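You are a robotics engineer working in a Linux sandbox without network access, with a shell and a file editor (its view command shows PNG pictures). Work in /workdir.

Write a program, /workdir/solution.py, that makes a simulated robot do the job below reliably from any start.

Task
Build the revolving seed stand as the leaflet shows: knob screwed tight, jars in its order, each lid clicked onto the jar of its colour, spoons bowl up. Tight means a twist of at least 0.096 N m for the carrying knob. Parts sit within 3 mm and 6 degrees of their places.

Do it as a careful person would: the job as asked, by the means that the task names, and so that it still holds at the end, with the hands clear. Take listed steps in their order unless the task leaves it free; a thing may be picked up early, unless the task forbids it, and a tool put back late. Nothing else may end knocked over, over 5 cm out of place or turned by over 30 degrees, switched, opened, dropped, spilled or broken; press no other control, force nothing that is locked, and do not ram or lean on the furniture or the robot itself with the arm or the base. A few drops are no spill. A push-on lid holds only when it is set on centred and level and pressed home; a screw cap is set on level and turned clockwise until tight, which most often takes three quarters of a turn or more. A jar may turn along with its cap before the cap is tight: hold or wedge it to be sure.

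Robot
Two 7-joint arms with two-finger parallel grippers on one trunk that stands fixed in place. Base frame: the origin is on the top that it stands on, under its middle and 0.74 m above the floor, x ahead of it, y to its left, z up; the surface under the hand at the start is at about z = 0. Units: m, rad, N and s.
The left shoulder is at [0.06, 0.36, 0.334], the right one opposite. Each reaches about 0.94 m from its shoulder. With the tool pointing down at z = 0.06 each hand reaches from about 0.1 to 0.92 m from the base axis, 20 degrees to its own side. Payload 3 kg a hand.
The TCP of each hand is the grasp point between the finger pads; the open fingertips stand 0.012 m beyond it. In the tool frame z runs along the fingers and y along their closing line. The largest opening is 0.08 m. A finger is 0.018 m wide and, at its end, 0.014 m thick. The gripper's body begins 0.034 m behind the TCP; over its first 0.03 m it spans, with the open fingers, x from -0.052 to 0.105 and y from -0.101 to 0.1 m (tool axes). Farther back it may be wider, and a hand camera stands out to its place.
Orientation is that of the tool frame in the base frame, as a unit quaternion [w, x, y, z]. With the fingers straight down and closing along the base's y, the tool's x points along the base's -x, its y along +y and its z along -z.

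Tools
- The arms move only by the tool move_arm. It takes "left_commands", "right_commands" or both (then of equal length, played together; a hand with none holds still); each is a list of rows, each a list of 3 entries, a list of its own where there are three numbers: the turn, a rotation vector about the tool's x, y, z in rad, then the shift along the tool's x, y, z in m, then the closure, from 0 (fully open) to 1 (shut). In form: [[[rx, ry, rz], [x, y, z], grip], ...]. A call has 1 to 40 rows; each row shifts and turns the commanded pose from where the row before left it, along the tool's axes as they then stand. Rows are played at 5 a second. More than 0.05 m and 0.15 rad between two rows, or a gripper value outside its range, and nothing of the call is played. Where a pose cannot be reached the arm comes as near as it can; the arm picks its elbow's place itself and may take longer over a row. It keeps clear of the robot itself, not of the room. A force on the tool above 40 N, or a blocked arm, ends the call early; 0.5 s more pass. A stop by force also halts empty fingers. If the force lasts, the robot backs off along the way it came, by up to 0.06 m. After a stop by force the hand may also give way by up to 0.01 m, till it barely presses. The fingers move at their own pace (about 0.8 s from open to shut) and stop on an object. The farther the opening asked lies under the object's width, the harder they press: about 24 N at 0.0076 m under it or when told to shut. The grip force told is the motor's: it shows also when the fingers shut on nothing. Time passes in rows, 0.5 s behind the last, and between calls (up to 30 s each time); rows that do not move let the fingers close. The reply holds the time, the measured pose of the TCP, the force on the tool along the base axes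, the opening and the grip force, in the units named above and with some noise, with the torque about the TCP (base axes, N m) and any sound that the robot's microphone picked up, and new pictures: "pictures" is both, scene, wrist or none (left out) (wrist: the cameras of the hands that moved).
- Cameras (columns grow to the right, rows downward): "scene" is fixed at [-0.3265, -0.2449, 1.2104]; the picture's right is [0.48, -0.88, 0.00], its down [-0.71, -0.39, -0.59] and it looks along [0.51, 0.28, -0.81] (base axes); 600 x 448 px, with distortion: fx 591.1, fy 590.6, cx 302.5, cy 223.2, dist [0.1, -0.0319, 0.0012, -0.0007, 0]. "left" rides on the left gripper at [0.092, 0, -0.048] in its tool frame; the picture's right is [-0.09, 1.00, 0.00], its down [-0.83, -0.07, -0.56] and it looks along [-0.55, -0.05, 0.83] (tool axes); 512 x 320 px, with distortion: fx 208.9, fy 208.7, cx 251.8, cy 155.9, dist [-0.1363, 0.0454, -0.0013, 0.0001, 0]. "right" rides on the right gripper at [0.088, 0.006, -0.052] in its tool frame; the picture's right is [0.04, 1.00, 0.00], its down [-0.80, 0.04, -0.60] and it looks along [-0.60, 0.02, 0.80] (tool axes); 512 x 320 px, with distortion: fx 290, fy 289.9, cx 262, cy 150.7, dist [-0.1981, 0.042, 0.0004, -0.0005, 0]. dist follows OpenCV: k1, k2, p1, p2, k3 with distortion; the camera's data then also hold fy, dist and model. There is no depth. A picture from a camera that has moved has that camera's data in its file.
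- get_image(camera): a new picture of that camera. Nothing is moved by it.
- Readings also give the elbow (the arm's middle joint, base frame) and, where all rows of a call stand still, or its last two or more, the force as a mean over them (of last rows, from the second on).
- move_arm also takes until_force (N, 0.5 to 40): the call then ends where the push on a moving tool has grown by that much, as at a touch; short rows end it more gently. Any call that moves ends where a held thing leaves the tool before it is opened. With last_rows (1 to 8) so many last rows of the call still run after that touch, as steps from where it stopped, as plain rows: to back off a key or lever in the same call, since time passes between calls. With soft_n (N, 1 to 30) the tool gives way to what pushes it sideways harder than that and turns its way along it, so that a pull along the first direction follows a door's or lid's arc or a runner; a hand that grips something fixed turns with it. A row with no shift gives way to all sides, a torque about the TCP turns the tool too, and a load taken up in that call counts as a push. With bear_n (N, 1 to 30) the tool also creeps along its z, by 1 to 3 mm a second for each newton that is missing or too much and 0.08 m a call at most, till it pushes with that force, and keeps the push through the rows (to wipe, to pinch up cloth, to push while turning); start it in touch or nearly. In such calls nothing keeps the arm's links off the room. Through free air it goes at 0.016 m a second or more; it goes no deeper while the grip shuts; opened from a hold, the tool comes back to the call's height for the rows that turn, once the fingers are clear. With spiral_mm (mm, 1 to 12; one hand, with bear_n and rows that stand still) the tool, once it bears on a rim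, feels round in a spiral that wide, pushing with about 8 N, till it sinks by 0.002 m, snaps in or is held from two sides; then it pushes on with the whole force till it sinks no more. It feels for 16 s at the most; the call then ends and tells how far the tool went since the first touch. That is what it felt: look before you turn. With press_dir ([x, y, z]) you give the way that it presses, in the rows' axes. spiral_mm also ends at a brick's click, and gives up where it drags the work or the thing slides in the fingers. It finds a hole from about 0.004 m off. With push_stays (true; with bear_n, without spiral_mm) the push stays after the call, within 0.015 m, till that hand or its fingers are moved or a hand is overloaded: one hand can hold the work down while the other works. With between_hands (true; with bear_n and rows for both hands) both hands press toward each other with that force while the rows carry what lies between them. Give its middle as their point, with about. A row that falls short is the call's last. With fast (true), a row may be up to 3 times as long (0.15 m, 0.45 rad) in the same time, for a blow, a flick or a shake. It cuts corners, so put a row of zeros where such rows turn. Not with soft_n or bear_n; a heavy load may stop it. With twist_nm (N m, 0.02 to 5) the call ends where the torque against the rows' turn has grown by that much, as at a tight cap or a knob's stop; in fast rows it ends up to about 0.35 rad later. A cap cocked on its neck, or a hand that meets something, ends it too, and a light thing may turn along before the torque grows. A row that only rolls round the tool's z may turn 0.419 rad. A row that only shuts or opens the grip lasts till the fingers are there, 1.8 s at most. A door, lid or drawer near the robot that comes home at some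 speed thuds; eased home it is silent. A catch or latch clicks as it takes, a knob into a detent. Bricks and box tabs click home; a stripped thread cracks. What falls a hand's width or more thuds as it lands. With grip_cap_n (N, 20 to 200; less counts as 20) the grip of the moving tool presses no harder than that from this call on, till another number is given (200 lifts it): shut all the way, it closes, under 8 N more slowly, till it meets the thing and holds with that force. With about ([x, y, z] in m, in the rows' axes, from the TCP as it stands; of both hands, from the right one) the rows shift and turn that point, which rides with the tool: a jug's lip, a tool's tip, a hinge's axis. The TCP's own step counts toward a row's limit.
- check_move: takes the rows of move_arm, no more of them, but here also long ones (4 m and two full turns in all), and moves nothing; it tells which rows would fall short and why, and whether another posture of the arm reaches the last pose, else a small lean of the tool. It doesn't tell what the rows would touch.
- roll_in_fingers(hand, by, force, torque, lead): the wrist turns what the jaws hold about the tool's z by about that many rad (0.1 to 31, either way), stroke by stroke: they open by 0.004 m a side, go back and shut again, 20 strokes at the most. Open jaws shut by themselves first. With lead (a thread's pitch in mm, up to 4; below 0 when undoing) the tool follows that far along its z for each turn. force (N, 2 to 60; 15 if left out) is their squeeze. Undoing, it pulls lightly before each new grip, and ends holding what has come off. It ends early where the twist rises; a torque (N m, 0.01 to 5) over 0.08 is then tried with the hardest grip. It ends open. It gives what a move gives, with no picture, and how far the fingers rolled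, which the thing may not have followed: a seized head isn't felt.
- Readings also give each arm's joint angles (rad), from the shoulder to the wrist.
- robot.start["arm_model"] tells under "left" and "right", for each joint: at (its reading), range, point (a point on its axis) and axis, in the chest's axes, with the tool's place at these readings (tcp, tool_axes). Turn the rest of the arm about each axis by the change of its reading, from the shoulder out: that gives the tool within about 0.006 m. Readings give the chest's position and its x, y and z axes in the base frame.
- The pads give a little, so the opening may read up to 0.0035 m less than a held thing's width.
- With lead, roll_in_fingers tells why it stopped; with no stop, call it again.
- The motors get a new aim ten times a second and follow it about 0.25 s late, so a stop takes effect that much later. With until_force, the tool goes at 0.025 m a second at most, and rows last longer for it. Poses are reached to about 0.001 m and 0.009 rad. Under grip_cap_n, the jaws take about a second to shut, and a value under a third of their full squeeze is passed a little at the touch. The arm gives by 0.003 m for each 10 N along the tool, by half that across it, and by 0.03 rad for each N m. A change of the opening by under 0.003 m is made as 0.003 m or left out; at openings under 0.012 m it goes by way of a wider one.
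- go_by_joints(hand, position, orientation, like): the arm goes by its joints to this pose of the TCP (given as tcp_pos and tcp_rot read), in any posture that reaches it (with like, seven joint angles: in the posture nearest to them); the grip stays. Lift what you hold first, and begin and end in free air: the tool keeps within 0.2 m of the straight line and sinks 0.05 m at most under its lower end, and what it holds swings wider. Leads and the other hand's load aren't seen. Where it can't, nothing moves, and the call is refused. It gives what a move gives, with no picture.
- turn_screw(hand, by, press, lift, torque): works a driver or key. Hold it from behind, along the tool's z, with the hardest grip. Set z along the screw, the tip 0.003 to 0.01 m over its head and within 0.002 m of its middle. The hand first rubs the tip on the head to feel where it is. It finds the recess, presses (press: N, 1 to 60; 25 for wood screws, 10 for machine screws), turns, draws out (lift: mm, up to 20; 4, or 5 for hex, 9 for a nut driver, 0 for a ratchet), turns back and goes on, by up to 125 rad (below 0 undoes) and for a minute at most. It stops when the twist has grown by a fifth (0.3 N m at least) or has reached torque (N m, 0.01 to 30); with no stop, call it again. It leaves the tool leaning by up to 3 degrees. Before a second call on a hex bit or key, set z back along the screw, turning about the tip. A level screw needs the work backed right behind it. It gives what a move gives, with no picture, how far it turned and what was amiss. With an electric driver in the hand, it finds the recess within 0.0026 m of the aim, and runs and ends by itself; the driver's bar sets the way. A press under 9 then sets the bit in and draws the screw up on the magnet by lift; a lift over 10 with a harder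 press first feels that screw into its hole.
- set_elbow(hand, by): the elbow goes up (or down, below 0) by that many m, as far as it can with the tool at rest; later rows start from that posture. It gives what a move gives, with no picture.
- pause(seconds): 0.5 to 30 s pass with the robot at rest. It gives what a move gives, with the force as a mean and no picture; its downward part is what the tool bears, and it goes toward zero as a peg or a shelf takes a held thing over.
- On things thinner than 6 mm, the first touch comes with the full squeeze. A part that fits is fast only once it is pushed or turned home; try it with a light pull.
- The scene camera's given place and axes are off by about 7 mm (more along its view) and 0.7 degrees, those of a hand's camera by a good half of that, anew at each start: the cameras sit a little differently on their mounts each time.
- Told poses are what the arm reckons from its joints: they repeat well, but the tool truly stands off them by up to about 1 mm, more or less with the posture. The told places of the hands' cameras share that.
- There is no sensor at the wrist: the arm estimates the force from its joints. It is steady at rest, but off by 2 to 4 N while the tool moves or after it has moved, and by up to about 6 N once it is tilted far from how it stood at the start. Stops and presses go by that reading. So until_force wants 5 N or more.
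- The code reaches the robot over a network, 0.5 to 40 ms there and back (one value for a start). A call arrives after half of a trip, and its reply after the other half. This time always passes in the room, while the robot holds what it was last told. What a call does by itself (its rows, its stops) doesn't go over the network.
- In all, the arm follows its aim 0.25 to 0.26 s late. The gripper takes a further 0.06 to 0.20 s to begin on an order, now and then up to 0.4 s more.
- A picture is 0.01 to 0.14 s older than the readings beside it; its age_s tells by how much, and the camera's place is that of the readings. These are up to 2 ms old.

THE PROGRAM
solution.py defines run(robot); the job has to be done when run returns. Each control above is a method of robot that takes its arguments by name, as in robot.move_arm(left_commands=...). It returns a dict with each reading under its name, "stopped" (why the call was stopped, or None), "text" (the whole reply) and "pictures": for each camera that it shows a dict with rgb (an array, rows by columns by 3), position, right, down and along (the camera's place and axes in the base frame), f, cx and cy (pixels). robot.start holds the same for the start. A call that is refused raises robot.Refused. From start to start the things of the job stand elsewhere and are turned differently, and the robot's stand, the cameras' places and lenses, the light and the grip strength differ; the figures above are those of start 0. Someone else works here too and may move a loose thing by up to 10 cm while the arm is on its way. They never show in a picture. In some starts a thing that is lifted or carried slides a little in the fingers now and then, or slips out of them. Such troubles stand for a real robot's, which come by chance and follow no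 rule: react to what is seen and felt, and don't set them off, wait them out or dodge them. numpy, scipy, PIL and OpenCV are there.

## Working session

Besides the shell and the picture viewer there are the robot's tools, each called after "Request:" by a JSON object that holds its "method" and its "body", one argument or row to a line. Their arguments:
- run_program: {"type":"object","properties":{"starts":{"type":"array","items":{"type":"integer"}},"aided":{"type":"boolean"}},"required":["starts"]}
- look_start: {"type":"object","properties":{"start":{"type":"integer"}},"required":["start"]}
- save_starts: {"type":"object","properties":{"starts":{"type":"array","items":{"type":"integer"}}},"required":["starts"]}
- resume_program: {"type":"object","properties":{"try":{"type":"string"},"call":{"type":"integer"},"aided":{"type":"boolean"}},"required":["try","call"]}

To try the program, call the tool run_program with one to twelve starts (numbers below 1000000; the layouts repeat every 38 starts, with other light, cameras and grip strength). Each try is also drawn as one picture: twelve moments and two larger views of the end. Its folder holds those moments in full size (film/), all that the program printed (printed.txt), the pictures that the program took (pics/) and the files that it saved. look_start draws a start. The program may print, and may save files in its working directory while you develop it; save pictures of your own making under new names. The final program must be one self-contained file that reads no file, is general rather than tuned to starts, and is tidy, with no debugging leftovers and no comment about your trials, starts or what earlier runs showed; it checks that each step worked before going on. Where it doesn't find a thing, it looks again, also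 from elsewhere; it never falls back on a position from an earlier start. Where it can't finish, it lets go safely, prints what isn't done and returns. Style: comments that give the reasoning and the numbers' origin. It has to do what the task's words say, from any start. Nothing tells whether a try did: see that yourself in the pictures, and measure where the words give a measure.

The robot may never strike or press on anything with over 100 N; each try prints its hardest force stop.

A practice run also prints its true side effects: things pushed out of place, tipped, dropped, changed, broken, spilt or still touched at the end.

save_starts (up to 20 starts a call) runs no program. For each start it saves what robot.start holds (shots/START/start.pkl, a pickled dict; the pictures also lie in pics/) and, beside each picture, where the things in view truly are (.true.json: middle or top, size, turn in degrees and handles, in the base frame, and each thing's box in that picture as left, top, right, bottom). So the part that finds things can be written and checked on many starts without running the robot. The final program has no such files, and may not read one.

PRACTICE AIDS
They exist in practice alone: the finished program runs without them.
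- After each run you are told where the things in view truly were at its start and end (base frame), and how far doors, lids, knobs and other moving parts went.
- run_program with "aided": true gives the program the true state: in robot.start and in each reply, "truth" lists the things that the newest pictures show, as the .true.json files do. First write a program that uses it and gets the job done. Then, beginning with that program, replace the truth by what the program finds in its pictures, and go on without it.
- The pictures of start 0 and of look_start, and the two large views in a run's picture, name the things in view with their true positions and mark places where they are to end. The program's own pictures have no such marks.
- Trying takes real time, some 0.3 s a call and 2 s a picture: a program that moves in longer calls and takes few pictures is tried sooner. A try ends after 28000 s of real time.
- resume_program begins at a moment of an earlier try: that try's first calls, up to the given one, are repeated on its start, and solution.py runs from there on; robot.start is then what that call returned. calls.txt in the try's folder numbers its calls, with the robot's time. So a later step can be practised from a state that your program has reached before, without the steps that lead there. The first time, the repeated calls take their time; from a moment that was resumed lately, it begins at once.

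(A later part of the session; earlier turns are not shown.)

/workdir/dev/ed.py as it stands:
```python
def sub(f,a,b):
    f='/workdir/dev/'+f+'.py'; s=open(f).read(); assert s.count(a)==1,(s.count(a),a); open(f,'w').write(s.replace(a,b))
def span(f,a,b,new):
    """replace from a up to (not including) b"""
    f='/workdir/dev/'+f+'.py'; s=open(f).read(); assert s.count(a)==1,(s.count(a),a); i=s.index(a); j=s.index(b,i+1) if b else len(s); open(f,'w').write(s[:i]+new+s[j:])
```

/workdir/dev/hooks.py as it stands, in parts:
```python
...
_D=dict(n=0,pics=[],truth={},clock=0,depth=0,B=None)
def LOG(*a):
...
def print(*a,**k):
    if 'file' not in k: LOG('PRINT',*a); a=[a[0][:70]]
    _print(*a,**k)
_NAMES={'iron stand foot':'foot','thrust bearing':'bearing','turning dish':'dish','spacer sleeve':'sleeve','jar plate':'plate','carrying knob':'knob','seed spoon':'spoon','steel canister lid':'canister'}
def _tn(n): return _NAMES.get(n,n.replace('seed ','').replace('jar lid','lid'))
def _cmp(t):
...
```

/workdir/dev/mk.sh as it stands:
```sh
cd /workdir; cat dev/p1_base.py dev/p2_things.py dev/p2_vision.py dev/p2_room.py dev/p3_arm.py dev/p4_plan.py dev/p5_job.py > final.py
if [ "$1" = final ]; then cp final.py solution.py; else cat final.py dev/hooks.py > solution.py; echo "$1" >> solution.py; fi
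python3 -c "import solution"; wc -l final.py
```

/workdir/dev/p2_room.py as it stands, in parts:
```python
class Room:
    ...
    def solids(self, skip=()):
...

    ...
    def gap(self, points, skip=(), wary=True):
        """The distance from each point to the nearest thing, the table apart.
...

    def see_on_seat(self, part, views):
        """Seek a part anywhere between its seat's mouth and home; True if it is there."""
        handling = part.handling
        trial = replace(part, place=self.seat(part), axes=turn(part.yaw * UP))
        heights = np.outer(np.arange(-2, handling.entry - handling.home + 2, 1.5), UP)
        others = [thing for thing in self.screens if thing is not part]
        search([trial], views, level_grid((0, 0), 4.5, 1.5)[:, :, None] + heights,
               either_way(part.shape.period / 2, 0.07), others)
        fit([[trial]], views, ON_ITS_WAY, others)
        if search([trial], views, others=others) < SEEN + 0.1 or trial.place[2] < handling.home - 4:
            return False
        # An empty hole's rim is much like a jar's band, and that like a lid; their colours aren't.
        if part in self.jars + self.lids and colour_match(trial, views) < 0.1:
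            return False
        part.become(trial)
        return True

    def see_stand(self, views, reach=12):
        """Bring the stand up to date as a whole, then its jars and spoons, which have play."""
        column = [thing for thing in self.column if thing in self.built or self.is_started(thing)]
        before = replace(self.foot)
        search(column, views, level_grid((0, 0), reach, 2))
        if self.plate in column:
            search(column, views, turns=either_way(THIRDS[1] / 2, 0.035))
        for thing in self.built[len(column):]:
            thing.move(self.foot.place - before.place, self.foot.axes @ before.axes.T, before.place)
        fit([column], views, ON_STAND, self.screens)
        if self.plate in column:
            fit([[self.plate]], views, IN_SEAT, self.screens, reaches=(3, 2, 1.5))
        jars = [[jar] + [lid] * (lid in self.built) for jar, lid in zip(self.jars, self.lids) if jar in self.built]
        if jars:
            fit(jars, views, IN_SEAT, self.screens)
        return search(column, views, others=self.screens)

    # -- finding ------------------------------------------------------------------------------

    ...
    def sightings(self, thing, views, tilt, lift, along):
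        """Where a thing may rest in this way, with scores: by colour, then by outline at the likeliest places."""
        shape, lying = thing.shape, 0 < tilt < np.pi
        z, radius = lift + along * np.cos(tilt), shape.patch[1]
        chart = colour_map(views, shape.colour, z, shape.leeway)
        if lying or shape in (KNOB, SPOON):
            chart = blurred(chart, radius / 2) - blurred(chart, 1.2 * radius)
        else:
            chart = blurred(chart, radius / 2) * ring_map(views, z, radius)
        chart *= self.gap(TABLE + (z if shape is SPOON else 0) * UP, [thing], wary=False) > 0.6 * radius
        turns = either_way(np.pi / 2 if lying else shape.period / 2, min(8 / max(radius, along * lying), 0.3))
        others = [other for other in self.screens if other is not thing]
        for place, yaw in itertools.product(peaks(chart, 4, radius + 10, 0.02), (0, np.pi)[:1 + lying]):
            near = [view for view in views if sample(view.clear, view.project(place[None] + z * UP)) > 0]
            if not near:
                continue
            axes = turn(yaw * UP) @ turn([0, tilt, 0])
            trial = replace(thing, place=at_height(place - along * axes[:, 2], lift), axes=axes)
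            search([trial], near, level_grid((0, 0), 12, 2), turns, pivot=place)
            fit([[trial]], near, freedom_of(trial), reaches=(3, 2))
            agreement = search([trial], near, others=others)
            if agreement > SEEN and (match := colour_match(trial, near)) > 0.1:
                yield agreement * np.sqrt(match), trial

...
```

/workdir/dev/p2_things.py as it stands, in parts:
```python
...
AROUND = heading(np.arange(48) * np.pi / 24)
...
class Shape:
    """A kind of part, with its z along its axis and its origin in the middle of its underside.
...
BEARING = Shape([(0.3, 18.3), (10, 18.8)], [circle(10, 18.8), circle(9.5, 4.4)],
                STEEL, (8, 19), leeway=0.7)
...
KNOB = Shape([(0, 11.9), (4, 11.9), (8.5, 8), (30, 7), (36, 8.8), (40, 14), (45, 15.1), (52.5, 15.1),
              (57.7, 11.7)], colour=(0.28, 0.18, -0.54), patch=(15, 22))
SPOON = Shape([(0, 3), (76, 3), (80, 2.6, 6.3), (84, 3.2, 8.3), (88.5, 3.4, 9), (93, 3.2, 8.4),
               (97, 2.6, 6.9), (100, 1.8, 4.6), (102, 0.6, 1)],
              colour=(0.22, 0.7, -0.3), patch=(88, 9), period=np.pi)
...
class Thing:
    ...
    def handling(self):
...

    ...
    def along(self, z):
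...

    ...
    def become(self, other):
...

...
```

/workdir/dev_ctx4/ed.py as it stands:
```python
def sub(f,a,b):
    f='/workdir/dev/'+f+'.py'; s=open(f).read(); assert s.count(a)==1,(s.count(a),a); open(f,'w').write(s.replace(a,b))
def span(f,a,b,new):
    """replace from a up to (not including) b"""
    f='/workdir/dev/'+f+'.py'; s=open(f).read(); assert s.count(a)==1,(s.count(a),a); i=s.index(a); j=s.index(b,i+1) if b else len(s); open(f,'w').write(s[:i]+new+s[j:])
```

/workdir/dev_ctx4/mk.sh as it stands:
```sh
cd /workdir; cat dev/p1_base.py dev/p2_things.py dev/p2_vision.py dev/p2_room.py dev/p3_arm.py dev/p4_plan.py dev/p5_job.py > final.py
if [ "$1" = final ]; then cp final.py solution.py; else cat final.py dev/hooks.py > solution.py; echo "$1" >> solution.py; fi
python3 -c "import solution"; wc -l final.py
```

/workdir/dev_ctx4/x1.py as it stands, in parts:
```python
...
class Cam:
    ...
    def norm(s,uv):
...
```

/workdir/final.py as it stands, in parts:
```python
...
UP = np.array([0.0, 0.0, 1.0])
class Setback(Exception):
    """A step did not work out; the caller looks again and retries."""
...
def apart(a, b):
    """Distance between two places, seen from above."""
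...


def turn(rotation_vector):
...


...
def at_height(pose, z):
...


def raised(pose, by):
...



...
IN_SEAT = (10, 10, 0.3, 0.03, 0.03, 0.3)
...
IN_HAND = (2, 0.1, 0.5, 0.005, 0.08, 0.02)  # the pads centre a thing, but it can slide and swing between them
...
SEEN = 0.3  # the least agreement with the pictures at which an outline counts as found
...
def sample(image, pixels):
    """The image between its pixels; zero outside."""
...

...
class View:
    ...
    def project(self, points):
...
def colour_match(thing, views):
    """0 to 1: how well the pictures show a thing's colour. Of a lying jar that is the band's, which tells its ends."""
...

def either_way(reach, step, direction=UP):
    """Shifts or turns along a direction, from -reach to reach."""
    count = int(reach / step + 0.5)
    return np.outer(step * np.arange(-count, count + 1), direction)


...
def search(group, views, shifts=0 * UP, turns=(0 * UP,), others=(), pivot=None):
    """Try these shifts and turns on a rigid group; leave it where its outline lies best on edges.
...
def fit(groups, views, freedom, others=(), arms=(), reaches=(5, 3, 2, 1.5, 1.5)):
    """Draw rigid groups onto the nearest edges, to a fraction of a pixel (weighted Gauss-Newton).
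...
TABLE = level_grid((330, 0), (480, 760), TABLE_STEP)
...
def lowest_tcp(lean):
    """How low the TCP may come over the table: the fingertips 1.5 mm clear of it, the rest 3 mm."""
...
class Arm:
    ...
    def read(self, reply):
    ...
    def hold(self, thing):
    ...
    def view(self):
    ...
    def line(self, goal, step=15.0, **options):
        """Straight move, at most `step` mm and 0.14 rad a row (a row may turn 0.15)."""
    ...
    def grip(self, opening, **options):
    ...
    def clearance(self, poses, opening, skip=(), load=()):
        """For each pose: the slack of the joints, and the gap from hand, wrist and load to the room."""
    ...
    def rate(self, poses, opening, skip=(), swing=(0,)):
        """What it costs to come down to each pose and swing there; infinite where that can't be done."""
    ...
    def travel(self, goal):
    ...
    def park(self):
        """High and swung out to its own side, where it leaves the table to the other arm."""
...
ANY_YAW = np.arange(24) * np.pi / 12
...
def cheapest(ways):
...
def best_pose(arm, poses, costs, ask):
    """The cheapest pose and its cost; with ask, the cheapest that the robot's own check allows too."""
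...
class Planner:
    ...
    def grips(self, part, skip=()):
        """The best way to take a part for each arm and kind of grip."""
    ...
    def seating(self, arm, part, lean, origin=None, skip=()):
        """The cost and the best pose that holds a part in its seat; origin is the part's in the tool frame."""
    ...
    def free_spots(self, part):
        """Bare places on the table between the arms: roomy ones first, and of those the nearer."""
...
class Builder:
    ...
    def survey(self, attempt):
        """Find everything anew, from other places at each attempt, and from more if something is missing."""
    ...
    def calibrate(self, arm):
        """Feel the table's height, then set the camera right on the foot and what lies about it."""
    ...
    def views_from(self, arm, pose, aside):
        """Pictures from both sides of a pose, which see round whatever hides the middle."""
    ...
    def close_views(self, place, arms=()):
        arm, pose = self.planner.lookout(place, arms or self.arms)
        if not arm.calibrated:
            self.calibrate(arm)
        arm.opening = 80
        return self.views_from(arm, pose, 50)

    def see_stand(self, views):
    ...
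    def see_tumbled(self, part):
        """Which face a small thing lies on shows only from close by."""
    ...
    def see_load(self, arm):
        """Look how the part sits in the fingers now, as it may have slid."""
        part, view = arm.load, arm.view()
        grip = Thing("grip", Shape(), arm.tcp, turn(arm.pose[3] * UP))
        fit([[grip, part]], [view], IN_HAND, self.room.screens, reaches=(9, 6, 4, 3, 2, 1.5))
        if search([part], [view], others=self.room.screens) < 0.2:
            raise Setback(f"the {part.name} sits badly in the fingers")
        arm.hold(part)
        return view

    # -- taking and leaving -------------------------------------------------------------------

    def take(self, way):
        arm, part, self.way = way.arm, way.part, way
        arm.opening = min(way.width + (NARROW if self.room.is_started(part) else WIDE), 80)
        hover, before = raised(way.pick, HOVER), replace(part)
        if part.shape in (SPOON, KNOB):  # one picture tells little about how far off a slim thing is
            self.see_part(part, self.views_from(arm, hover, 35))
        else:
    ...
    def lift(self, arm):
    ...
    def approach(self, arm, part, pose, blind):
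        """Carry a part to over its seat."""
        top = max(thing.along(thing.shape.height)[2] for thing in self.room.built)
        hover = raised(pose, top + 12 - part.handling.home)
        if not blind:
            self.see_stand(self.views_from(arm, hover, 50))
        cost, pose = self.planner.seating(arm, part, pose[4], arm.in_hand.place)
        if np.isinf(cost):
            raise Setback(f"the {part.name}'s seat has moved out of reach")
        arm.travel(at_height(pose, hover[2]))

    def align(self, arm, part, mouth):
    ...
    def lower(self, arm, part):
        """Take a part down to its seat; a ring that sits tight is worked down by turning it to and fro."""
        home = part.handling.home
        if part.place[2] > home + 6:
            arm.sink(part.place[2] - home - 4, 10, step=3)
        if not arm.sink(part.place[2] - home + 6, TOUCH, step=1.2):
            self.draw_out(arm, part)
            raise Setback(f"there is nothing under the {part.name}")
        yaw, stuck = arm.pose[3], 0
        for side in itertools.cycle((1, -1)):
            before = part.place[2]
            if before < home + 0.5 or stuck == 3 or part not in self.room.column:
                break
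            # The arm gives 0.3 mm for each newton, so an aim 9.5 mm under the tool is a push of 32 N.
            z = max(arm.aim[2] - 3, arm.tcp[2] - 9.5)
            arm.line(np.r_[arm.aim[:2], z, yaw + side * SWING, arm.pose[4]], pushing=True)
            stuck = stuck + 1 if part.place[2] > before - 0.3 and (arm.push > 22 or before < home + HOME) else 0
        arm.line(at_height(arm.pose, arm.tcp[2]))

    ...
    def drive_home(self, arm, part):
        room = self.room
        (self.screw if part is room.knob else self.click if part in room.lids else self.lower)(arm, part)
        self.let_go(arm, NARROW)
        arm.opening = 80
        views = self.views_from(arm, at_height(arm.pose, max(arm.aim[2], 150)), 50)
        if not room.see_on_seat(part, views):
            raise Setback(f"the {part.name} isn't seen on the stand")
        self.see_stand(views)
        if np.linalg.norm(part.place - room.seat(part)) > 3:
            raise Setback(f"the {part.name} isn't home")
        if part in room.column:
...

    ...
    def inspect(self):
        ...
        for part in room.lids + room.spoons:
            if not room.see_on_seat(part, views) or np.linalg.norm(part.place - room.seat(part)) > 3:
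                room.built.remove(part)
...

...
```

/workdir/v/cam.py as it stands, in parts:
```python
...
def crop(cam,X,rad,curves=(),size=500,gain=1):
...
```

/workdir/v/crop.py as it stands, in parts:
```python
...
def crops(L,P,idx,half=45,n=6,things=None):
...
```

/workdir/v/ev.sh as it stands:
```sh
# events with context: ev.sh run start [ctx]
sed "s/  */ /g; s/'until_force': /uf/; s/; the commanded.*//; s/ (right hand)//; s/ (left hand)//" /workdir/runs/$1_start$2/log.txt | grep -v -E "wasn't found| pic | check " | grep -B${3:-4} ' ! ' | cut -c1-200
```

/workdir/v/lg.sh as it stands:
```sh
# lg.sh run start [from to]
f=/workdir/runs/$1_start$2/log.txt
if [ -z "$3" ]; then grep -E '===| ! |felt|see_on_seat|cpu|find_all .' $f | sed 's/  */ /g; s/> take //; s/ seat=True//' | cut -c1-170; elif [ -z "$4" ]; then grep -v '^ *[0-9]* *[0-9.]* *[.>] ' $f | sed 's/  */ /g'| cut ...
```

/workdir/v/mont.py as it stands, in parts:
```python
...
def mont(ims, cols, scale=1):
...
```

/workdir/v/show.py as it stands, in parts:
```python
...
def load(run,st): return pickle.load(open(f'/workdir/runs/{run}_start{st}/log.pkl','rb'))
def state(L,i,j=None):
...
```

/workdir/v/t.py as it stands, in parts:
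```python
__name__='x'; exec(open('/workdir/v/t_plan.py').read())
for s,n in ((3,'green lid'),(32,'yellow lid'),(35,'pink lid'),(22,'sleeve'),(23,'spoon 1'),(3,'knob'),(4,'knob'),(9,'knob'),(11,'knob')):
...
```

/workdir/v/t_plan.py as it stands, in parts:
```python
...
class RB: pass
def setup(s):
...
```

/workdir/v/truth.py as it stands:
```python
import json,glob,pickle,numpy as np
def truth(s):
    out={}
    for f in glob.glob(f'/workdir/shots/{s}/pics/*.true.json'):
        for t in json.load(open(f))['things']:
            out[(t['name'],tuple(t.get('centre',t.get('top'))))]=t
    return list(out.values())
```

```bash
cd /workdir && sh v/lg.sh 028 1 | cut -c1-170 | grep -v -E "lid|jar" | head -60; sh v/ev.sh 028 1 3 | head -5
```

```text
 115 98.0 === knob left [461. 83. 15.9 -3.1 0.4] -> [ 294. -132. 15.9 -3.1 0.4] seat=False
 178 181.0 === bearing right [438.5 145.7 16.4 2.1 0.7] -> [365.6 52.6 32.8 0.8 0.7]
 228 241.8 < lower felt -1.7
 238 248.6 < see_on_seat True 0.81 bearing[366.7 52.8 16.9]t0.9 err[ 0.6 -0.2 0.9]T1
 255 262.4 === dish left [255.4 477.1 20. -0.5 0.7] -> [366.5 52.5 46.4 0.5 0.7]
 277 291.7 < lower felt -0.7
 287 298.0 < see_on_seat True 0.67 dish[366.4 52.9 26.2]t1.3 err[ 0.3 -0.9 -0. ]T0
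 305 302.6 === sleeve left [134.1 -53.1 15. -3.1 0. ] -> [365.8 52.8 59.5 0.5 0. ]
 314 320.0 ! TEST DROP sleeve [ 369. -267. 50. 0. 1.3] inf
 314 320.0 ! advance the left arm finds no clear way score 0.62 sleeve[134.5 -54.1 35.6]t1.4 err[-0.3 -0.1 -0.1]T0
 354 356.3 < see_on_seat False 0.1 sleeve[364.2 57.8 46.2]t1.3 err[229.1 112. 46.7]T0
 386 380.2 === sleeve left [135.4 -54. 15. -3.1 0. ] -> [364.9 52.9 59.5 0.5 0. ]
 415 418.4 < lower felt 0.4
 425 425.2 < see_on_seat True 0.77 sleeve[365. 52.4 43.1]t2.8 err[-0.8 -0.2 -0.6]T1
 451 440.0 === plate right [330.8 229.5 17. 0.8 0. ] -> [365.4 53.4 76.6 0. 0. ]
 473 465.9 < lower felt 0.4
 483 472.5 < see_on_seat True 0.62 plate[365.6 53.6 59.3]t0.4 err[-0.4 0.5 0.3]T0
 522 481.4 === knob left [ 295.3 -124.1 16.3 -3.2 0.8] -> [ 288. -135. 47.1 -4.2 -0.7] seat=False
 575 538.7 === knob left [ 288.5 -133.9 48. -0. 0. ] -> [365.9 53.4 127.8 0.5 0. ]
 709 789.7 < screw felt -0.4
 719 795.6 < see_on_seat True 0.75 knob[366.6 53.3 79.5]t0.3 err[ 0.6 0.4 -0.8]T0
 971 1026.7 < lower felt 1.5
1030 1077.0 < lower felt 1.4
1089 1133.8 < lower felt 0.9
1150 1190.1 < click felt 0.9
1206 1237.1 < click felt 0.0
1263 1292.2 < click felt 0.7
1285 1308.1 === spoon 1 right [ 511.9 -166.3 79.5 -1.3 0. ] -> [332. 10. 100.8 4. 0. ]
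1299 1322.5 ! TEST DROP spoon 1 [ 342. -207. 110. 0. 0.5] 1.1952073287826794
1304 1330.4 ! advance test drop score 0.63 spoon 1[ 512.2 -164.5 43. ]t1.8 err[-0.5 -1. -0.1]T1
1338 1359.4 < see_on_seat False 0.06 spoon 1[336.8 7. 62.8]t1.4 err[-180. 71.9 54.8]T2
1377 1406.9 === spoon 1 right [520.5 -63.9 79.4 1. 0. ] -> [333.1 7.6 100.8 1.1 0. ]
1411 1445.6 < lower felt -0.7
1421 1452.2 < see_on_seat True 0.41 spoon 1[333.9 9. 29.8]t0.6 err[-0.1 0.5 -0.2]T0
1434 1460.1 === spoon 2 right [517.3 -67.1 79.6 1.3 0. ] -> [346.5 102.6 100.8 2.1 0. ]
1442 1468.4 ! see_part the spoon 2 isn't where it was score 0.07 spoon 2[512.3 -73.5 8. ]t0.7 err[-3.2 41.9 0. ]T0
1477 1500.2 < see_on_seat False 0.12 spoon 2[341.3 106.4 71. ]t0.7 err[ 6.7 97.5 41. ]T0
1504 1530.1 === spoon 2 right [ 517.5 -116.3 79.8 1.6 0. ] -> [345.6 101.4 100.8 2.1 0. ]
1525 1552.2 ! approach the spoon 2's seat has moved out of reach score 0.64 knob[366.2 52.7 80.3]t0.2 err[ 0.3 -0.3 0.2]T0
1568 1600.5 < see_on_seat False 0.1 spoon 2[343.5 99.9 75.4]t1.7 err[ 9. 89.5 45.4]T0
1627 1658.1 === spoon 2 left [ 375.6 -197.8 14.8 0. 0.8] -> [342. 112.9 94.3 -1.3 -0.8]
1655 1694.6 < lower felt 2.0
1667 1703.1 < see_on_seat False 0.37 spoon 2[346.1 103. 30.9]t0.4 err[0.3 1.7 0.7]T4
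1667 1703.1 ! drive_home the spoon 2 isn't seen on the stand score 0.37 spoon 2[346.1 103. 30.9]t0.4 err[0.3 1.7 0.7]T4
1700 1731.4 < see_on_seat True 0.46 spoon 2[344.5 98.7 30.1]t2.0 err[ 0.3 -2.5 0. ]T4
1704 1741.4 === spoon 2 right [347. 98.4 101.5 2. 0. ] -> [344.9 101.6 100.8 2. 0. ]
1717 1757.0 < lower felt 0.5
1727 1763.0 < see_on_seat True 0.63 spoon 2[346.8 104.5 32. ]t3.7 err[-0.3 -0.6 1.9]T4
1727 1763.0 ! drive_home the spoon 2 isn't home score 0.59 knob[366.1 52.7 80.5]t0.1 err[ 0.1 -0.3 0.4]T0
1762 1796.5 < see_on_seat True 0.46 spoon 2[348. 99.3 30.1]t0.5 err[ 0.2 -3.1 0.1]T4
1767 1806.8 === spoon 2 right [348.3 98.7 101.6 1.9 0. ] -> [347.1 102.5 100.8 1.9 0. ]
1780 1822.7 < lower felt 0.8
1790 1829.1 < see_on_seat True 0.67 spoon 2[348.3 104.8 31.2]t2.8 err[-0.5 0.4 1.2]T3
1805 1838.1 === spoon 3 right [ 516. -121.7 79.5 1.6 0. ] -> [421.5 42.5 100.7 3. 0. ]
1819 1855.2 ! TEST DROP spoon 3 [ 342. -207. 110. 1.05 0.5 ] 1.1235057461432143
1824 1862.3 ! advance test drop score 0.66 spoon 3[ 517.7 -113.8 43.5]t4.2 err[-0.4 0.5 1.4]T4
1858 1891.7 < see_on_seat False 0.01 spoon 3[415.2 46.6 70.5]t1.3 err[ 67.2 -54.3 40.5]T3
1858 1891.7 < find_all spoon 1[326.6 11.2 29.8]t0.6 err[-4.3 -0.3 -0.2]T3
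1906 1934.3 === spoon 3 right [ 373.6 -172. 14.8 1. 0.8] -> [429.7 38.5 94.3 2.9 -0.8]
1933 1970.9 < lower felt 2.6
 313 320.0 . l 6 [134. -54. 46.5] F [ 1. -0. 1.] M -0.04 w 18.6 34.0 
 313 320.0 > see_load [ 0.62 -0. 15.1 ] [ 0. 0. -1.]
 314 320.0 < see_load 0.62 [ 0.49 0.03 15.05] [ 0.02 -0. -1. ] sleeve[134.5 -54.1 35.6]t1.4 err[-0.3 -0.1 -0.1]T0
 314 320.0 ! TEST DROP sleeve [ 369. -267. 50. 0. 1.3] inf
 314 320.0 ! advance the left arm finds no clear way score 0.62 sleeve[134.5 -54.1 35.6]t1.4 err[-0.3 -0.1 -0.1]T0
```

```bash
cd /workdir && export OMP_NUM_THREADS=1 && cat > /tmp/e.py <<'E'
import sys; sys.path.insert(0,'/workdir/dev')
from ed import *
R='p2_room'; J='p5_job'
sub(R,'''        chart *= self.gap(TABLE + (z if shape is SPOON else 0) * UP, [thing], wary=False) > 0.6 * radius
''','''        level = z if shape is SPOON else 0  # at which nothing else can be where it is
        chart *= self.gap(TABLE + level * UP, [thing], wary=False) > 0.6 * radius
''')
sub(R,'''            if agreement > SEEN and (match := colour_match(trial, near)) > 0.1:
''','''            free = self.gap(at_height(trial.along(along), level), [thing], wary=False) > 0
            if agreement > SEEN and free and (match := colour_match(trial, near)) > 0.1:
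''')
span(R,"        if search([trial], views, others=others) < SEEN + 0.1","        part.become(trial)",'''        # Round steel parts are much alike, and so are a hole's rim and a jar's band, but for their colour.
        if (search([trial], views, others=others) < SEEN + 0.1 * (part in self.column)
                or trial.place[2] < handling.home - 4
                or part in self.jars + self.lids and colour_match(trial, views) < 0.1):
            return False
''')
sub(R,'''    def see_on_seat(''','''    def is_home(self, part):
        """The task allows 3 mm; pictures from above tell a height to about 1 mm."""
        return (part.place[2] < part.handling.home + 3.5 and part.tilt < np.radians(7)
                and apart(part.middle, self.seat(part)) < 3.5)

    def see_on_seat(''')
sub(R,'''            fit(jars, views, IN_SEAT, self.screens)
''','''            fit(jars, views, IN_SEAT, self.screens)
        for spoon in set(self.spoons) & set(self.built):
            spoon.place, spoon.axes = self.seat(spoon), turn(spoon.yaw * UP)
''')
sub(J,"if np.linalg.norm(part.place - room.seat(part)) > 3:\n            raise","if not room.is_home(part):\n            raise")
sub(J,"if not room.see_on_seat(part, views) or np.linalg.norm(part.place - room.seat(part)) > 3:","if not (room.see_on_seat(part, views) and room.is_home(part)):")
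sub(J,'''        arm.opening = 80
        views = self.views_from(arm, at_height(arm.pose, max(arm.aim[2], 150)), 50)
''','''        views = self.close_views(at_height(room.seat(part), max(arm.aim[2], 140)), [arm])
''')
span(J,'''        top = max(thing.along(thing.shape.height)[2] for thing in self.room.built)''',"        arm.travel(at_height(pose, hover[2]))",'''        top = max(thing.along(thing.shape.height)[2] for thing in self.room.built)
        hover, seat = raised(pose, top + 12 - part.handling.home), self.room.seat(part)
        if not blind:
            self.see_stand(self.views_from(arm, hover, 50))
        if apart(seat, self.room.seat(part)) > 6:
            cost, pose = self.planner.seating(arm, part, pose[4], arm.in_hand.place)
            if np.isinf(cost):
                raise Setback(f"the {part.name}'s seat has moved out of reach")
''')
sub(J,'''        yaw, stuck = arm.pose[3], 0
''','''        # The bearing takes so hard a push that it may slide up in the fingers; the hand follows it on.
        yaw, stuck, goal = arm.pose[3], 0, home + (-2.5 if part.shape is BEARING else 0.5)
''')
sub(J,"if before < home + 0.5 or stuck","if before < goal or stuck")
span(J,"        part, view = arm.load, arm.view()","    # -- taking",'''        part, views, screens = arm.load, [arm.view()], self.room.screens
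        axes = turn(arm.pose[3] * UP)
        for wide in (0, 1):  # first near where it was, then wherever the pads could still hold it
            trial = replace(part)
            slides = either_way(6 * wide, 2, axes[:, 0])[:, None] + either_way(8 * wide, 2)
            others = [thing for thing in screens if thing is not part]
            search([trial], views, slides, either_way(0.5 * wide, 0.04, axes[:, 1]), others, arm.tcp)
            fit([[Thing("grip", Shape(), arm.tcp, axes), trial]], views, IN_HAND, others, reaches=(9, 6, 4, 3, 2, 1.5))
            if search([trial], views, others=others) > 0.2 + 0.15 * wide:
                part.become(trial)
                arm.hold(part)
                break

''')
H='hooks'
sub(H,"LOG('PRINT',*a); a=[a[0][:70]]\n","LOG('PRINT',*a); a=[a[0][:70]]\n    if 'file' not in k and a[0].startswith(('Setback','The knob')): _D['sb']=_D.get('sb',-1)+1; return\n    if 'file' not in k: a=[a[0],_D.get('sb')]\n")
E
python3 /tmp/e.py; cat > dev/t_flip.py <<'E'

def _run(robot):
    b=Builder(robot); room=b.room; b.survey(0)
    for part,L in ((room.lids[0],1.5),(room.lids[1],1.5),(room.lids[2],1.5)):
      try:
        for a in b.arms: a.park()
        way=cheapest([w for w in b.planner.grips(part) if w.upright==-0.45])[0]; arm=way.arm; way.drop=way.pick
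        if not arm.calibrated: b.calibrate(arm)
        b.take(way); b.lift(arm)
        for spot in b.planner.free_spots(replace(part,shape=KNOB,axes=turn([0,1.5,0]))):
            poses=arm.poses(at_height(spot,62),ANY_YAW,L); c,pose=best_pose(arm,poses,arm.rate(poses,70,[part]),True)
            if np.isfinite(c): break
        LOG('! DROP',pose,c); arm.travel(pose); arm.load=None; arm.grip(70); arm.line(at_height(arm.pose,220)); part.place=None; part.tumbled=True
        b.survey(0); [a.park() for a in b.arms]; b.see_tumbled(part)
      except (Setback,IndexError) as e: LOG('! fail',repr(e))
E
sh dev/mk.sh "$(cat dev/t_flip.py)"
```

```text
1654 final.py
```

Request:
{"method": "run_program", "body": {
  "starts": [7,15],
  "aided": true
}}

```text
start 7: the program ran to its end; ended at 124 s after 109 calls; force stops 0; side effects: none; picture: runs/029_start7/film.png
truly, at the start (base frame, m): iron stand foot middle [0.322, 0.034, 0.043], turned -99.0 degrees; thrust bearing middle [0.14, 0.03, 0.003], turned 45.0 degrees; turning dish middle [0.508, 0.264, 0.007], turned 89.0 degrees; spacer sleeve middle [0.174, 0.128, 0.005], turned 70.0 degrees; jar plate middle [0.247, 0.461, 0.008], turned 6.0 degrees; green seed jar middle [0.287, 0.134, 0.029], turned -166.0 degrees; yellow seed jar middle [0.055, -0.139, 0.029], turned 157.0 degrees; pink seed jar middle [0.323, -0.222, 0.029], turned -177.0 degrees; seed spoon middle [0.489, -0.08, 0.057], turned -107.0 degrees; seed spoon middle [0.474, -0.128, 0.057], turned -107.0 degrees; seed spoon middle [0.46, -0.176, 0.057], turned -107.0 degrees; carrying knob middle [0.468, 0.136, 0.012], turned -46.0 degrees; green jar lid middle [0.225, -0.128, 0.004], turned -120.0 degrees; yellow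 jar lid middle [0.225, -0.224, 0.004], turned -23.0 degrees; pink jar lid middle [0.49, 0.041, 0.004], turned 12.0 degrees; leaflet middle [0.678, 0.029, 0.131], turned -103.0 degrees
truly, at the end (base frame, m): iron stand foot middle [0.322, 0.034, 0.043], turned -99.0 degrees; thrust bearing middle [0.14, 0.03, 0.003], turned 45.0 degrees; turning dish middle [0.508, 0.264, 0.007], turned 89.0 degrees; spacer sleeve middle [0.174, 0.128, 0.005], turned 70.0 degrees; jar plate middle [0.247, 0.461, 0.008], turned 6.0 degrees; green seed jar middle [0.287, 0.134, 0.029], turned -166.0 degrees; yellow seed jar middle [0.055, -0.139, 0.029], turned 157.0 degrees; pink seed jar middle [0.323, -0.222, 0.029], turned -177.0 degrees; seed spoon middle [0.489, -0.08, 0.057], turned -107.0 degrees; seed spoon middle [0.474, -0.128, 0.057], turned -107.0 degrees; seed spoon middle [0.46, -0.176, 0.057], turned -107.0 degrees; carrying knob middle [0.468, 0.136, 0.012], turned -46.0 degrees; green jar lid middle [0.351, 0.259, 0.004], turned -120.0 degrees; yellow jar lid middle [0.225, -0.224, 0.004], turned -23.0 degrees; pink jar lid middle [0.49, 0.041, 0.004], turned 12.0 degrees; steel canister lid middle [0.562, -0.482, 0.098], turned 140.0 degrees

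start 15: the program ran to its end; ended at 165 s after 144 calls; force stops 0; side effects: none; picture: runs/029_start15/film.png
truly, at the start (base frame, m): iron stand foot middle [0.424, 0.045, 0.04], turned -124.0 degrees; thrust bearing middle [0.251, 0.024, 0.0], turned 23.0 degrees; turning dish middle [0.362, 0.294, 0.004], turned -107.0 degrees; spacer sleeve middle [0.295, 0.024, 0.002], turned -169.0 degrees; jar plate middle [0.544, 0.406, 0.005], turned 166.0 degrees; green seed jar middle [0.208, -0.033, 0.026], turned 116.0 degrees; yellow seed jar middle [0.12, -0.092, 0.026], turned -107.0 degrees; pink seed jar middle [0.248, 0.139, 0.026], turned 109.0 degrees; seed spoon middle [0.379, -0.101, 0.054], turned -100.0 degrees; seed spoon middle [0.371, -0.15, 0.054], turned -100.0 degrees; seed spoon middle [0.362, -0.199, 0.054], turned -100.0 degrees; carrying knob middle [0.474, 0.166, 0.009], turned -109.0 degrees; green jar lid middle [0.237, -0.291, 0.001], turned 54.0 degrees; yellow jar lid middle [0.3, -0.103, 0.001], turned -45.0 degrees; pink jar lid middle [0.145, 0.264, 0.001], turned -43.0 degrees; steel canister lid middle [0.506, -0.496, 0.095], turned -160.0 degrees
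truly, at the end (base frame, m): iron stand foot middle [0.424, 0.045, 0.04], turned -124.0 degrees; turning dish middle [0.362, 0.294, 0.004], turned -107.0 degrees; jar plate middle [0.544, 0.406, 0.005], turned 166.0 degrees; green seed jar middle [0.208, -0.033, 0.026], turned 116.0 degrees; carrying knob middle [0.474, 0.166, 0.009], turned -109.0 degrees; green jar lid middle [0.485, 0.247, 0.001], turned -118.0 degrees; pink jar lid middle [0.145, 0.264, 0.001], turned -43.0 degrees; steel canister lid middle [0.506, -0.496, 0.095], turned -160.0 degrees; steel canister middle [0.506, -0.496, 0.048], turned -160.0 degrees
```

```bash
cd /workdir && for s in 7 15; do sh v/lg.sh 029 $s x | cut -c1-150| tail -12; grep -B3 -m1 "! fail" runs/029_start$s/log.txt | cut -c1-330; done
```

```text
 103 123.4 check left hand would fall short: row 2 (row 2: joint 4 at its end (1 is at the shoulder); short by 0.05 m and 0.0 rad; another posture of 
 104 123.4 check left hand would fall short: row 2 (row 2: joint 4 at its end (1 is at the shoulder); short by 0.01 m and 0.0 rad; another posture of 
 105 123.4 check left hand would fall short: row 2 (row 2: joint 4 at its end (1 is at the shoulder); short by 0.05 m and 0.0 rad; another posture of 
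 105 123.4 ! survey the left arm finds no clear way score 0.59 green lid[ 225.1 -128.2 34.8]t1.1 err[ 0.3 -0.2 0.9]T0
 105 123.4 ! fail NoWay('the left arm finds no clear way')
 106 123.4 check left hand would fall short: row 2 (row 2: joint 4 at its end (1 is at the shoulder); short by 0.01 m and 0.0 rad; another posture of 
 107 123.4 check left hand would fall short: row 2 (row 2: joint 4 at its end (1 is at the shoulder); short by 0.05 m and 0.0 rad; another posture of 
 107 123.4 ! fail NoWay('the left arm finds no clear way')
 108 123.4 check left hand would fall short: row 2 (row 2: joint 4 at its end (1 is at the shoulder); short by 0.01 m and 0.0 rad; another posture of 
 109 123.4 check left hand would fall short: row 2 (row 2: joint 4 at its end (1 is at the shoulder); short by 0.05 m and 0.0 rad; another posture of 
 109 123.4 ! fail NoWay('the left arm finds no clear way')
 109 123.4 < cpu 12
 104  123.4  check left hand would fall short: row 2 (row 2: joint 4 at its end (1 is at the shoulder); short by 0.01 m and 0.0 rad; another posture of the arm reaches the last pose)
 105  123.4  check left hand would fall short: row 2 (row 2: joint 4 at its end (1 is at the shoulder); short by 0.05 m and 0.0 rad; another posture of the arm reaches the last pose)
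 105  123.4  ! survey the left arm finds no clear way score 0.59 green lid[ 225.1 -128.2   34.8]t1.1 err[ 0.3 -0.2  0.9]T0
 105  123.4 ! fail NoWay('the left arm finds no clear way')
 135 160.1 < sight green lid 3.1 [(0.48, [486.0, 248.0])]
 135 160.1 < sight green lid 1.6 [(0.2, [482.0, 236.0])]
 135 160.1 < sight green lid 0 [(0.48, [486.0, 248.0])]
 135 160.1 < see_tumbled green lid[486.3 247.9 12. ]t180.0 err[1.3 0.9 0. ]T180
 138 164.3 check right hand would fall short: row 17, 18, 19, 20, 21, 22, 23 (row 17: the arm would meet the other arm; short by 0.029 m and 0.0 rad; 
 139 164.3 check right hand would fall short: row 22, 23 (row 22: the arm would meet the robot's body; short by 0.019 m and 0.0 rad; no clear posture 
 140 164.3 check right hand would fall short: row 16, 17, 18, 19, 20, 21, 22, 23 (row 16: the arm would meet the other arm; short by 0.029 m and 0.0 r
 141 164.3 check right hand would fall short: row 22, 23 (row 22: the arm would meet the robot's body; short by 0.02 m and 0.0 rad; no clear posture r
 142 164.3 check right hand would fall short: row 21, 22, 23 (row 21: the arm would meet the other arm; short by 0.043 m and 0.0 rad; no clear posture
 142 164.3 ! fail IndexError('list index out of range')
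 144 164.3 ! fail IndexError('list index out of range')
 144 164.3 < cpu 21
 140  164.3 check right hand would fall short: row 16, 17, 18, 19, 20, 21, 22, 23 (row 16: the arm would meet the other arm; short by 0.029 m and 0.0 rad; no clear posture reaches the last pose from here; it does with the tool turned by [0.14, 0.209, 0.087] rad about the base a
 141  164.3 check right hand would fall short: row 22, 23 (row 22: the arm would meet the robot's body; short by 0.02 m and 0.0 rad; no clear posture reaches the last pose from here; it does with the tool turned by [0.122, 0.227, 0.0] rad about the base axes)
 142  164.3 check right hand would fall short: row 21, 22, 23 (row 21: the arm would meet the other arm; short by 0.043 m and 0.0 rad; no clear posture reaches the last pose from here; it does with the tool turned by [0.07, 0.244, 0.0] rad about the base axes)
 142  164.3 ! fail IndexError('list index out of range')
```

```bash
cd /workdir && export OMP_NUM_THREADS=1 && sh v/lg.sh 029 7 92 101 | cut -c1-220; cat > /tmp/a.py <<'E'
exec(open('/workdir/v/crop.py').read())
L=load('029',15); n=len(L)
o=crops(L,(486,248,6),range(n-2,n),45,2)+crops(L,(486,248,6),range(n-12,n-2),25,2)+crops(L,(237,-291,6),range(0,18),70,2)
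L=load('028',7); o+=crops(L,(225,-224,6),range(0,150),60,1)+crops(L,(490,41,6),range(0,100),60,1)
cv2.imwrite('/tmp/s.png',mont(o,4,1))
E
python3 /tmp/a.py
```

```text
 92 120.7 . l 1 [356.7 237.1 59.9] F [ 3. -2. 2.] M -0.13 w 69.7 0.0 
 93 123.4 . l 11 [356.7 236.6 217.3] F [ 3. -2. 1.] M -0.2 w 69.7 0.0 
 94 123.4 check left hand would fall short: row 1, 2 (row 1: joint 4 at its end (1 is at the shoulder); short by 0.01 m and 0.0 rad; another posture of the arm reaches the last pose)
 95 123.4 check left hand would fall short: row 2 (row 2: joint 4 at its end (1 is at the shoulder); short by 0.05 m and 0.0 rad; another posture of the arm reaches the last pose)
 96 123.4 check left hand would fall short: row 2 (row 2: joint 4 at its end (1 is at the shoulder); short by 0.01 m and 0.0 rad; another posture of the arm reaches the last pose)
 97 123.4 check left hand would fall short: row 2 (row 2: joint 4 at its end (1 is at the shoulder); short by 0.05 m and 0.0 rad; another posture of the arm reaches the last pose)
 98 123.4 check left hand would fall short: row 2 (row 2: joint 4 at its end (1 is at the shoulder); short by 0.01 m and 0.0 rad; another posture of the arm reaches the last pose)
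 99 123.4 check left hand would fall short: row 2 (row 2: joint 4 at its end (1 is at the shoulder); short by 0.05 m and 0.0 rad; another posture of the arm reaches the last pose)
 100 123.4 check left hand would fall short: row 2 (row 2: joint 4 at its end (1 is at the shoulder); short by 0.01 m and 0.0 rad; another posture of the arm reaches the last pose)
 101 123.4 check left hand would fall short: row 1, 2 (row 1: joint 4 at its end (1 is at the shoulder); short by 0.01 m and 0.0 rad; another posture of the arm reaches the last pose)
```

View /tmp/s.png

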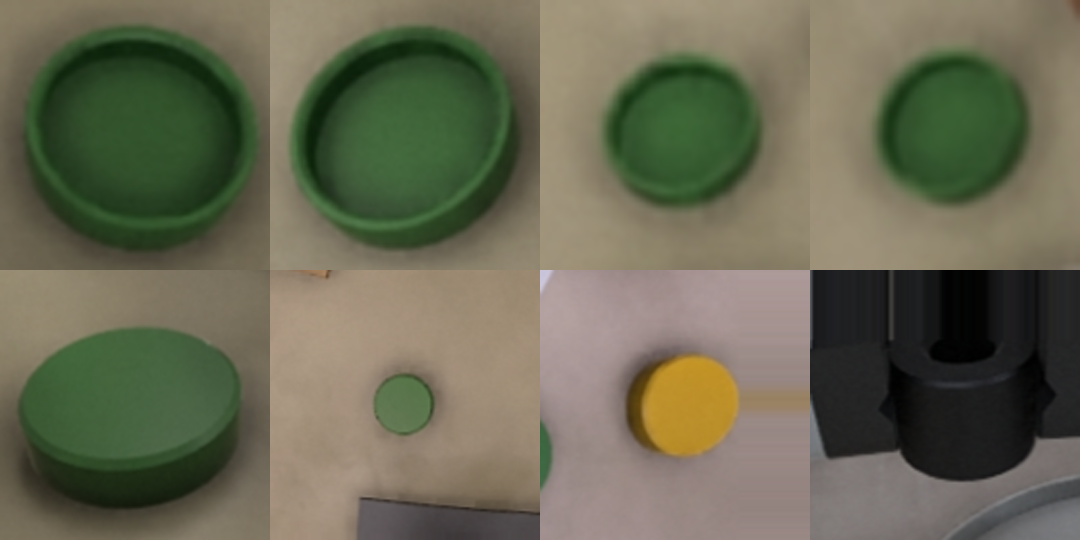

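```bash
cd /workdir && export OMP_NUM_THREADS=1 && cat v/t_plan.py; cat > /tmp/a.py <<'E'
exec(open('/workdir/v/crop.py').read())
def hollow(P,v):
    px=v.project(at_height(P,12)+np.multiply.outer([6,18],AROUND))
    if sample(v.clear,px).min()<1: return None
    a,b=sample(v.tints,px)[...,2]; return np.median(a)-np.percentile(b,25)
L=load('029',15); n=len(L); print([h and round(float(h),2) for h in (hollow(np.array([486.3,247.9,0]),view(L,i)) for i in range(n-12,n))])
for run,st in (('027',0),('027',1),('027',5),('027',7),('025',15)):
    L=load(run,st); R=state(L,13,13)
    print([np.percentile([h for h in (hollow(l.place,view(L,i,None)) for i in range(12,60)) if h is not None],[50,80]).round(2).tolist() for l in R.lids])
E
python3 /tmp/a.py
```

```text
exec(open('/workdir/v/off.py').read().replace("'p3_arm')","'p3_arm','p4_plan')"))
from truth import truth
class RB: pass
def setup(s):
    rb=RB(); rb.start=pickle.load(open(f'/workdir/shots/{s}/start.pkl','rb')); room=Room(); arms=[Arm(rb,h,room) for h in('left','right')]; room.clockwise=True; sp=iter(room.spoons); N={t.name:t for t in room.parts+[room.canister]}
    for t in truth(s):
        n=tname(t['name']); c=np.r_[t['centre'][:2],0]*1000; R=turn(np.radians(t['yaw'])*UP)
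        if n=='spoon': th=next(sp); th.place=c+8*UP; th.axes=R
        elif n=='leaflet': R=R@turn(np.pi/2*UP); room.leaflet.place=c+R@[-75,-125,0]; room.leaflet.axes=room.wall.axes=R; room.wall.place=c+R@[105,0,0]
        elif n=='knob': room.knob.axes=turn(np.random.rand()*6.28*UP)@turn([0,np.radians(86),0]); room.knob.place=at_height(c-29*room.knob.axes[:,2],11.9)
        elif n in N: N[n].place=c; N[n].axes=R
    P=[t.place for t in room.spoons if t.place is not None]
    if len(P)==3: a,b=max(itertools.combinations(P,2),key=lambda p:apart(*p)); room.block.place=at_height((a+b)/2,0); room.block.axes=turn(np.arctan2(*(b-a)[1::-1])*UP)
    return room,arms
if __name__=='__main__':
  np.random.seed(0)
  for s in range(int(sys.argv[1]),38,2):
    room,arms=setup(s); o=[]; t0=time.time()
    if room.foot.place is None: print(s,'no foot'); continue
    room.built=[room.foot]; P=Planner(room,arms)
    def do(w):
        w.part.move(w.drop[:3]-w.pick[:3],tool_axes(w.drop)@tool_axes(w.pick).T,w.pick[:3]); w.arm.calibrated=True
        o.append(f'{w.arm.side[0]}{round(w.pick[4]/.36)}' if w.to_seat else f'({w.part.name[-4:].strip()}{"~" if w.part.lying else ""} {w.arm.side[0]}{w.pick[4]:.1f})')
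    for _ in range(3):
        if not P.site_is_good():
            w=next(P.ways(room.foot,False),None); do(w) if w else o.append('FOOT!')
    for p in room.parts[5:]:
        for _ in range(3):
            if p.place is not None and P.is_in_the_way(p):
                w=next(P.ways(p,False),None)
                if w is None: o.append('STUCK:'+p.name); break
                do(w)
    o.append('|')
    for p in room.parts[1:]:
        for _ in range(5):
            w=p.place is not None and next(P.ways(p),None)
            if not w: o.append('?' if p.place is None else p.name.upper()); p.place=room.seat(p); p.axes=np.eye(3); break
            do(w)
            if w.to_seat: break
        room.built.append(p)
    print(s,' '.join(o),round(time.time()-t0),'' if room.leaflet.place is not None else 'noleaf')
[0.07, 0.16, None, 0.25, 0.52, None, None, None, 0.67, None, 0.72, 0.9]
[[0.03, 0.04], [0.01, 0.02], [0.02, 0.04]]
[[0.02, 0.03], [0.01, 0.02], [0.01, 0.02]]
[[0.02, 0.03], [0.02, 0.03], [0.01, 0.02]]
[[0.02, 0.04], [0.01, 0.01], [0.01, 0.02]]
[[0.02, 0.03], [0.03, 0.13], [0.01, 0.02]]
```

```bash
cd /workdir && export OMP_NUM_THREADS=1 && cat > /tmp/e.py <<'E'
import sys; sys.path.insert(0,'/workdir/dev')
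from ed import *
sub('p2_vision',"def either_way(",'''def looks_hollow(lid, views):
    """Whether a flat lid shows its inside, which is half as bright by the wall; its top is evenly lit."""
    shades = []
    for view in views:
        pixels = view.project(at_height(lid.place, 12) + np.multiply.outer([6, 18], AROUND))
        if sample(view.clear, pixels).min() > 0.99:
            middle, by_the_wall = sample(view.tints, pixels)[..., 2]
            shades.append(np.median(middle) - np.percentile(by_the_wall, 25))
    return np.median(shades or [0]) > 0.15


def either_way(''')
sub('p2_room','''            if agreement > SEEN and free and''','''            right_face = lying or thing not in self.lids or looks_hollow(trial, near) != trial.upright
            if agreement > SEEN and free and right_face and''')
s=open('/workdir/v/t_plan.py').read()
s=s.replace("class RB: pass","class RB:\n    def check_move(s,**k): return {'text':'ok'}").replace("+[room.canister]","").replace("axes=R\n        elif n=='leaflet'","axes=R@turn(np.pi/2*UP)\n        elif n=='leaflet'").replace("    return room,arms","    room.spread=np.max([AROUND@p.middle for p in room.solids()],0).clip(0)\n    return room,arms")
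open('/workdir/v/t_plan.py','w').write(s)
E
python3 /tmp/e.py; cat > /tmp/a.py <<'E'
exec(open('/workdir/v/t_plan.py').read().split("if __name__")[0])
room,arms=setup(3); room.spread+=200
for P in ((67,235),(39,-236),(-47,-82)):
  for a in arms:
    print(P,a.side)
    for lean in (-.5,-.25,0,.25,.5,.7,.82,.92):
        yaws=np.arange(-24,24)*np.pi/24; poses=a.poses(np.r_[P,lowest_tcp(lean)],yaws,lean); s,g=a.clearance(poses,58,room.parts)
        r=''.join('#' if x>0.02 and y>1 else 'k' if x>0.02 else 'g' if y>1 else '.' for x,y in zip(s,g))
        print(f'  {lean:5.2f} {r}')
E
python3 /tmp/a.py; python3 -c "
import pickle;p=pickle.load(open('/workdir/runs/026_start7/probe.pkl','rb'));print(type(p),len(p));print(list(p.items())[:2] if isinstance(p,dict) else p[:2])"
```

```text
(67, 235) left
  -0.50 ........................................ggg.....
  -0.25 ................................................
   0.00 ................................................
   0.25 ................................................
   0.50 ................................................
   0.70 ................................................
   0.82 ...kkkkk###########kkkk.........................
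   0.92 kkkkkkkkkkkkkk#####kkkkkk.......................
(67, 235) right
  -0.50 kkkkkkkkkkkkkkkkkk..............kkkkkk#####kkkkk
  -0.25 kkkkkkkkkkkkkkkkkk......kkkkkkkkkk########kkkkkk
   0.00 kkkkkkkkkkkkkkkk.....kkkkkkkkkkkkkkkkkkkkkkkkkkk
   0.25 kkkkkkkkkkkkkk....kkkkkkkkkkkkkkkkkkkkkkkkkkkkkk
   0.50 kkkkkkkkk.kkkkk...kkkkkkkkkkkkkkkkkkkkkkkkkkkkkk
   0.70 kkkkkkkkk.........kkkkkkkkkkkkkkkkkkkkkkkkkkkkkk
   0.82 kkkkkkkk#......ggg#kkkkkkkkkkkkkkkkkkkkkkkkkkkkk
   0.92 kkkkkkkkkk.....ggg#kkkkkkkkkkkkkkkkkkkkkkkkkkkkk
(39, -236) left
  -0.50 kkkkkkkkk#kkkkk#k.............kkkkkkkkkkkkkkkkkk
  -0.25 kkkkkkkkkkk####kkkkkkkkkk......kkkkkkkkkkkkkkkkk
   0.00 kkkkkkkkkkkkkkkkkkkkkkkkkkkk.....kkkkkkkkkkkkkkk
   0.25 kkkkkkkkkkkkkkkkkkkkkkkkkkkkkk.....kkkkkkkkkkkkk
   0.50 kkkkkkkkkkkkkkkkkkkkkkkkkkkkkk...kkkkkkkkkkkkkkk
   0.70 kkkkkkkkkkkkkkkkkkkkkkkkkkkkkk.........kkkkkkkkk
   0.82 kkkkkkkkkkkkkkkkkkkkkkkkkkkkkk..g......#kkkkkkkk
   0.92 kkkkkkkkkkkkkkkkkkkkkkkkkkkkkk..g......kkkkkkkkk
(39, -236) right
  -0.50 ........g.......................................
  -0.25 ................................................
   0.00 ................................................
   0.25 ................................................
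   0.50 ................................................
   0.70 ................................................
   0.82 ............................kkkk#####kk#kkkkkkkk
   0.92 kk.......................kkkkkkk##kkkkkk#kkkkkkk
(-47, -82) left
  -0.50 kkkkkkk.......k..............kkkkkkkkkkkkkkkkkkk
  -0.25 kkkkkk..kkkkkk..kk...........kkkkkkkkkkkkkkkkkkk
   0.00 kkkkkkkkkkkkkkkkkkkkkkkkkk.....kkkkkkkkkkkkkkkkk
   0.25 kkkkkkkkkkkkkkkkkkkkkkkkkkkkk...kkkkkk..kkkkkkkk
   0.50 kkkkkkkkkkkkkkkkkkkkkkkkkkkkk.........kkkkkkkkkk
   0.70 kkkkkkkkkkkkkkkkkkkkkkkkkkkkk.........kkkkkkkkkk
   0.82 kkkkkkkkkkkkkkkkkkkkkkkkkkkkk.........kkkkkkkkkk
   0.92 kkkkkkkkkkkkkkkkkkkkkkkkkkkkk.........kkkkkkkkkk
(-47, -82) right
  -0.50 kkkkkkkkkkkkkkkkkkkkk...........ggg.........kkkk
  -0.25 kkkkkkkkkkkkkkkkkkkkk.............kk..g....kkkkk
   0.00 kkkkkkkkkkkkkkkkkkk.....kkkkkkkkkkkkkkkkkkkkkkkk
   0.25 kkkkkkkkkkkk.......k.kkkkkkkkkkkkkkkkkkkkkkkkkkk
   0.50 kkkkkkkkkkk..........kkkkkkkkkkkkkkkkkkkkkkkkkkk
   0.70 kkkkkkk#kkk..........kkkkkkkkkkkkkkkkkkkkkkkkkkk
   0.82 kkkkkkk#kkkk.........kkkkkkkkkkkkkkkkkkkkkkkkkkk
   0.92 kkkkkkkkkkkk.........kkkkkkkkkkkkkkkkkkkkkkkkkkk
<class 'list'> 906
[((76, -115, 57), 'left', array([  76.        , -115.        ,   57.        ,   -5.23598776,
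         -0.8       ]), np.float64(0.2597741942358529), np.float64(-22.29966358683663), 26, 'left hand would fall short: row 24, 25, 26 (row 24: the arm would meet the other arm; short by 0.059 m and 0.122 rad; another posture of the arm reaches the last pose)'), ((76, -115, 57), 'left', array([  76.        , -115.        ,   57.        ,   -4.71238898,
         -0.8       ]), np.float64(0.4906137529636312), np.float64(-43.64553720710778), 24, 'left hand would fall short: row 23, 24 (row 23: the arm would meet the other arm; short by 0.085 m and 0.175 rad; no clear posture reaches the last pose from here; it does with the tool turned by [0.0, -0.367, -0.384] rad about the base axes)')]
```

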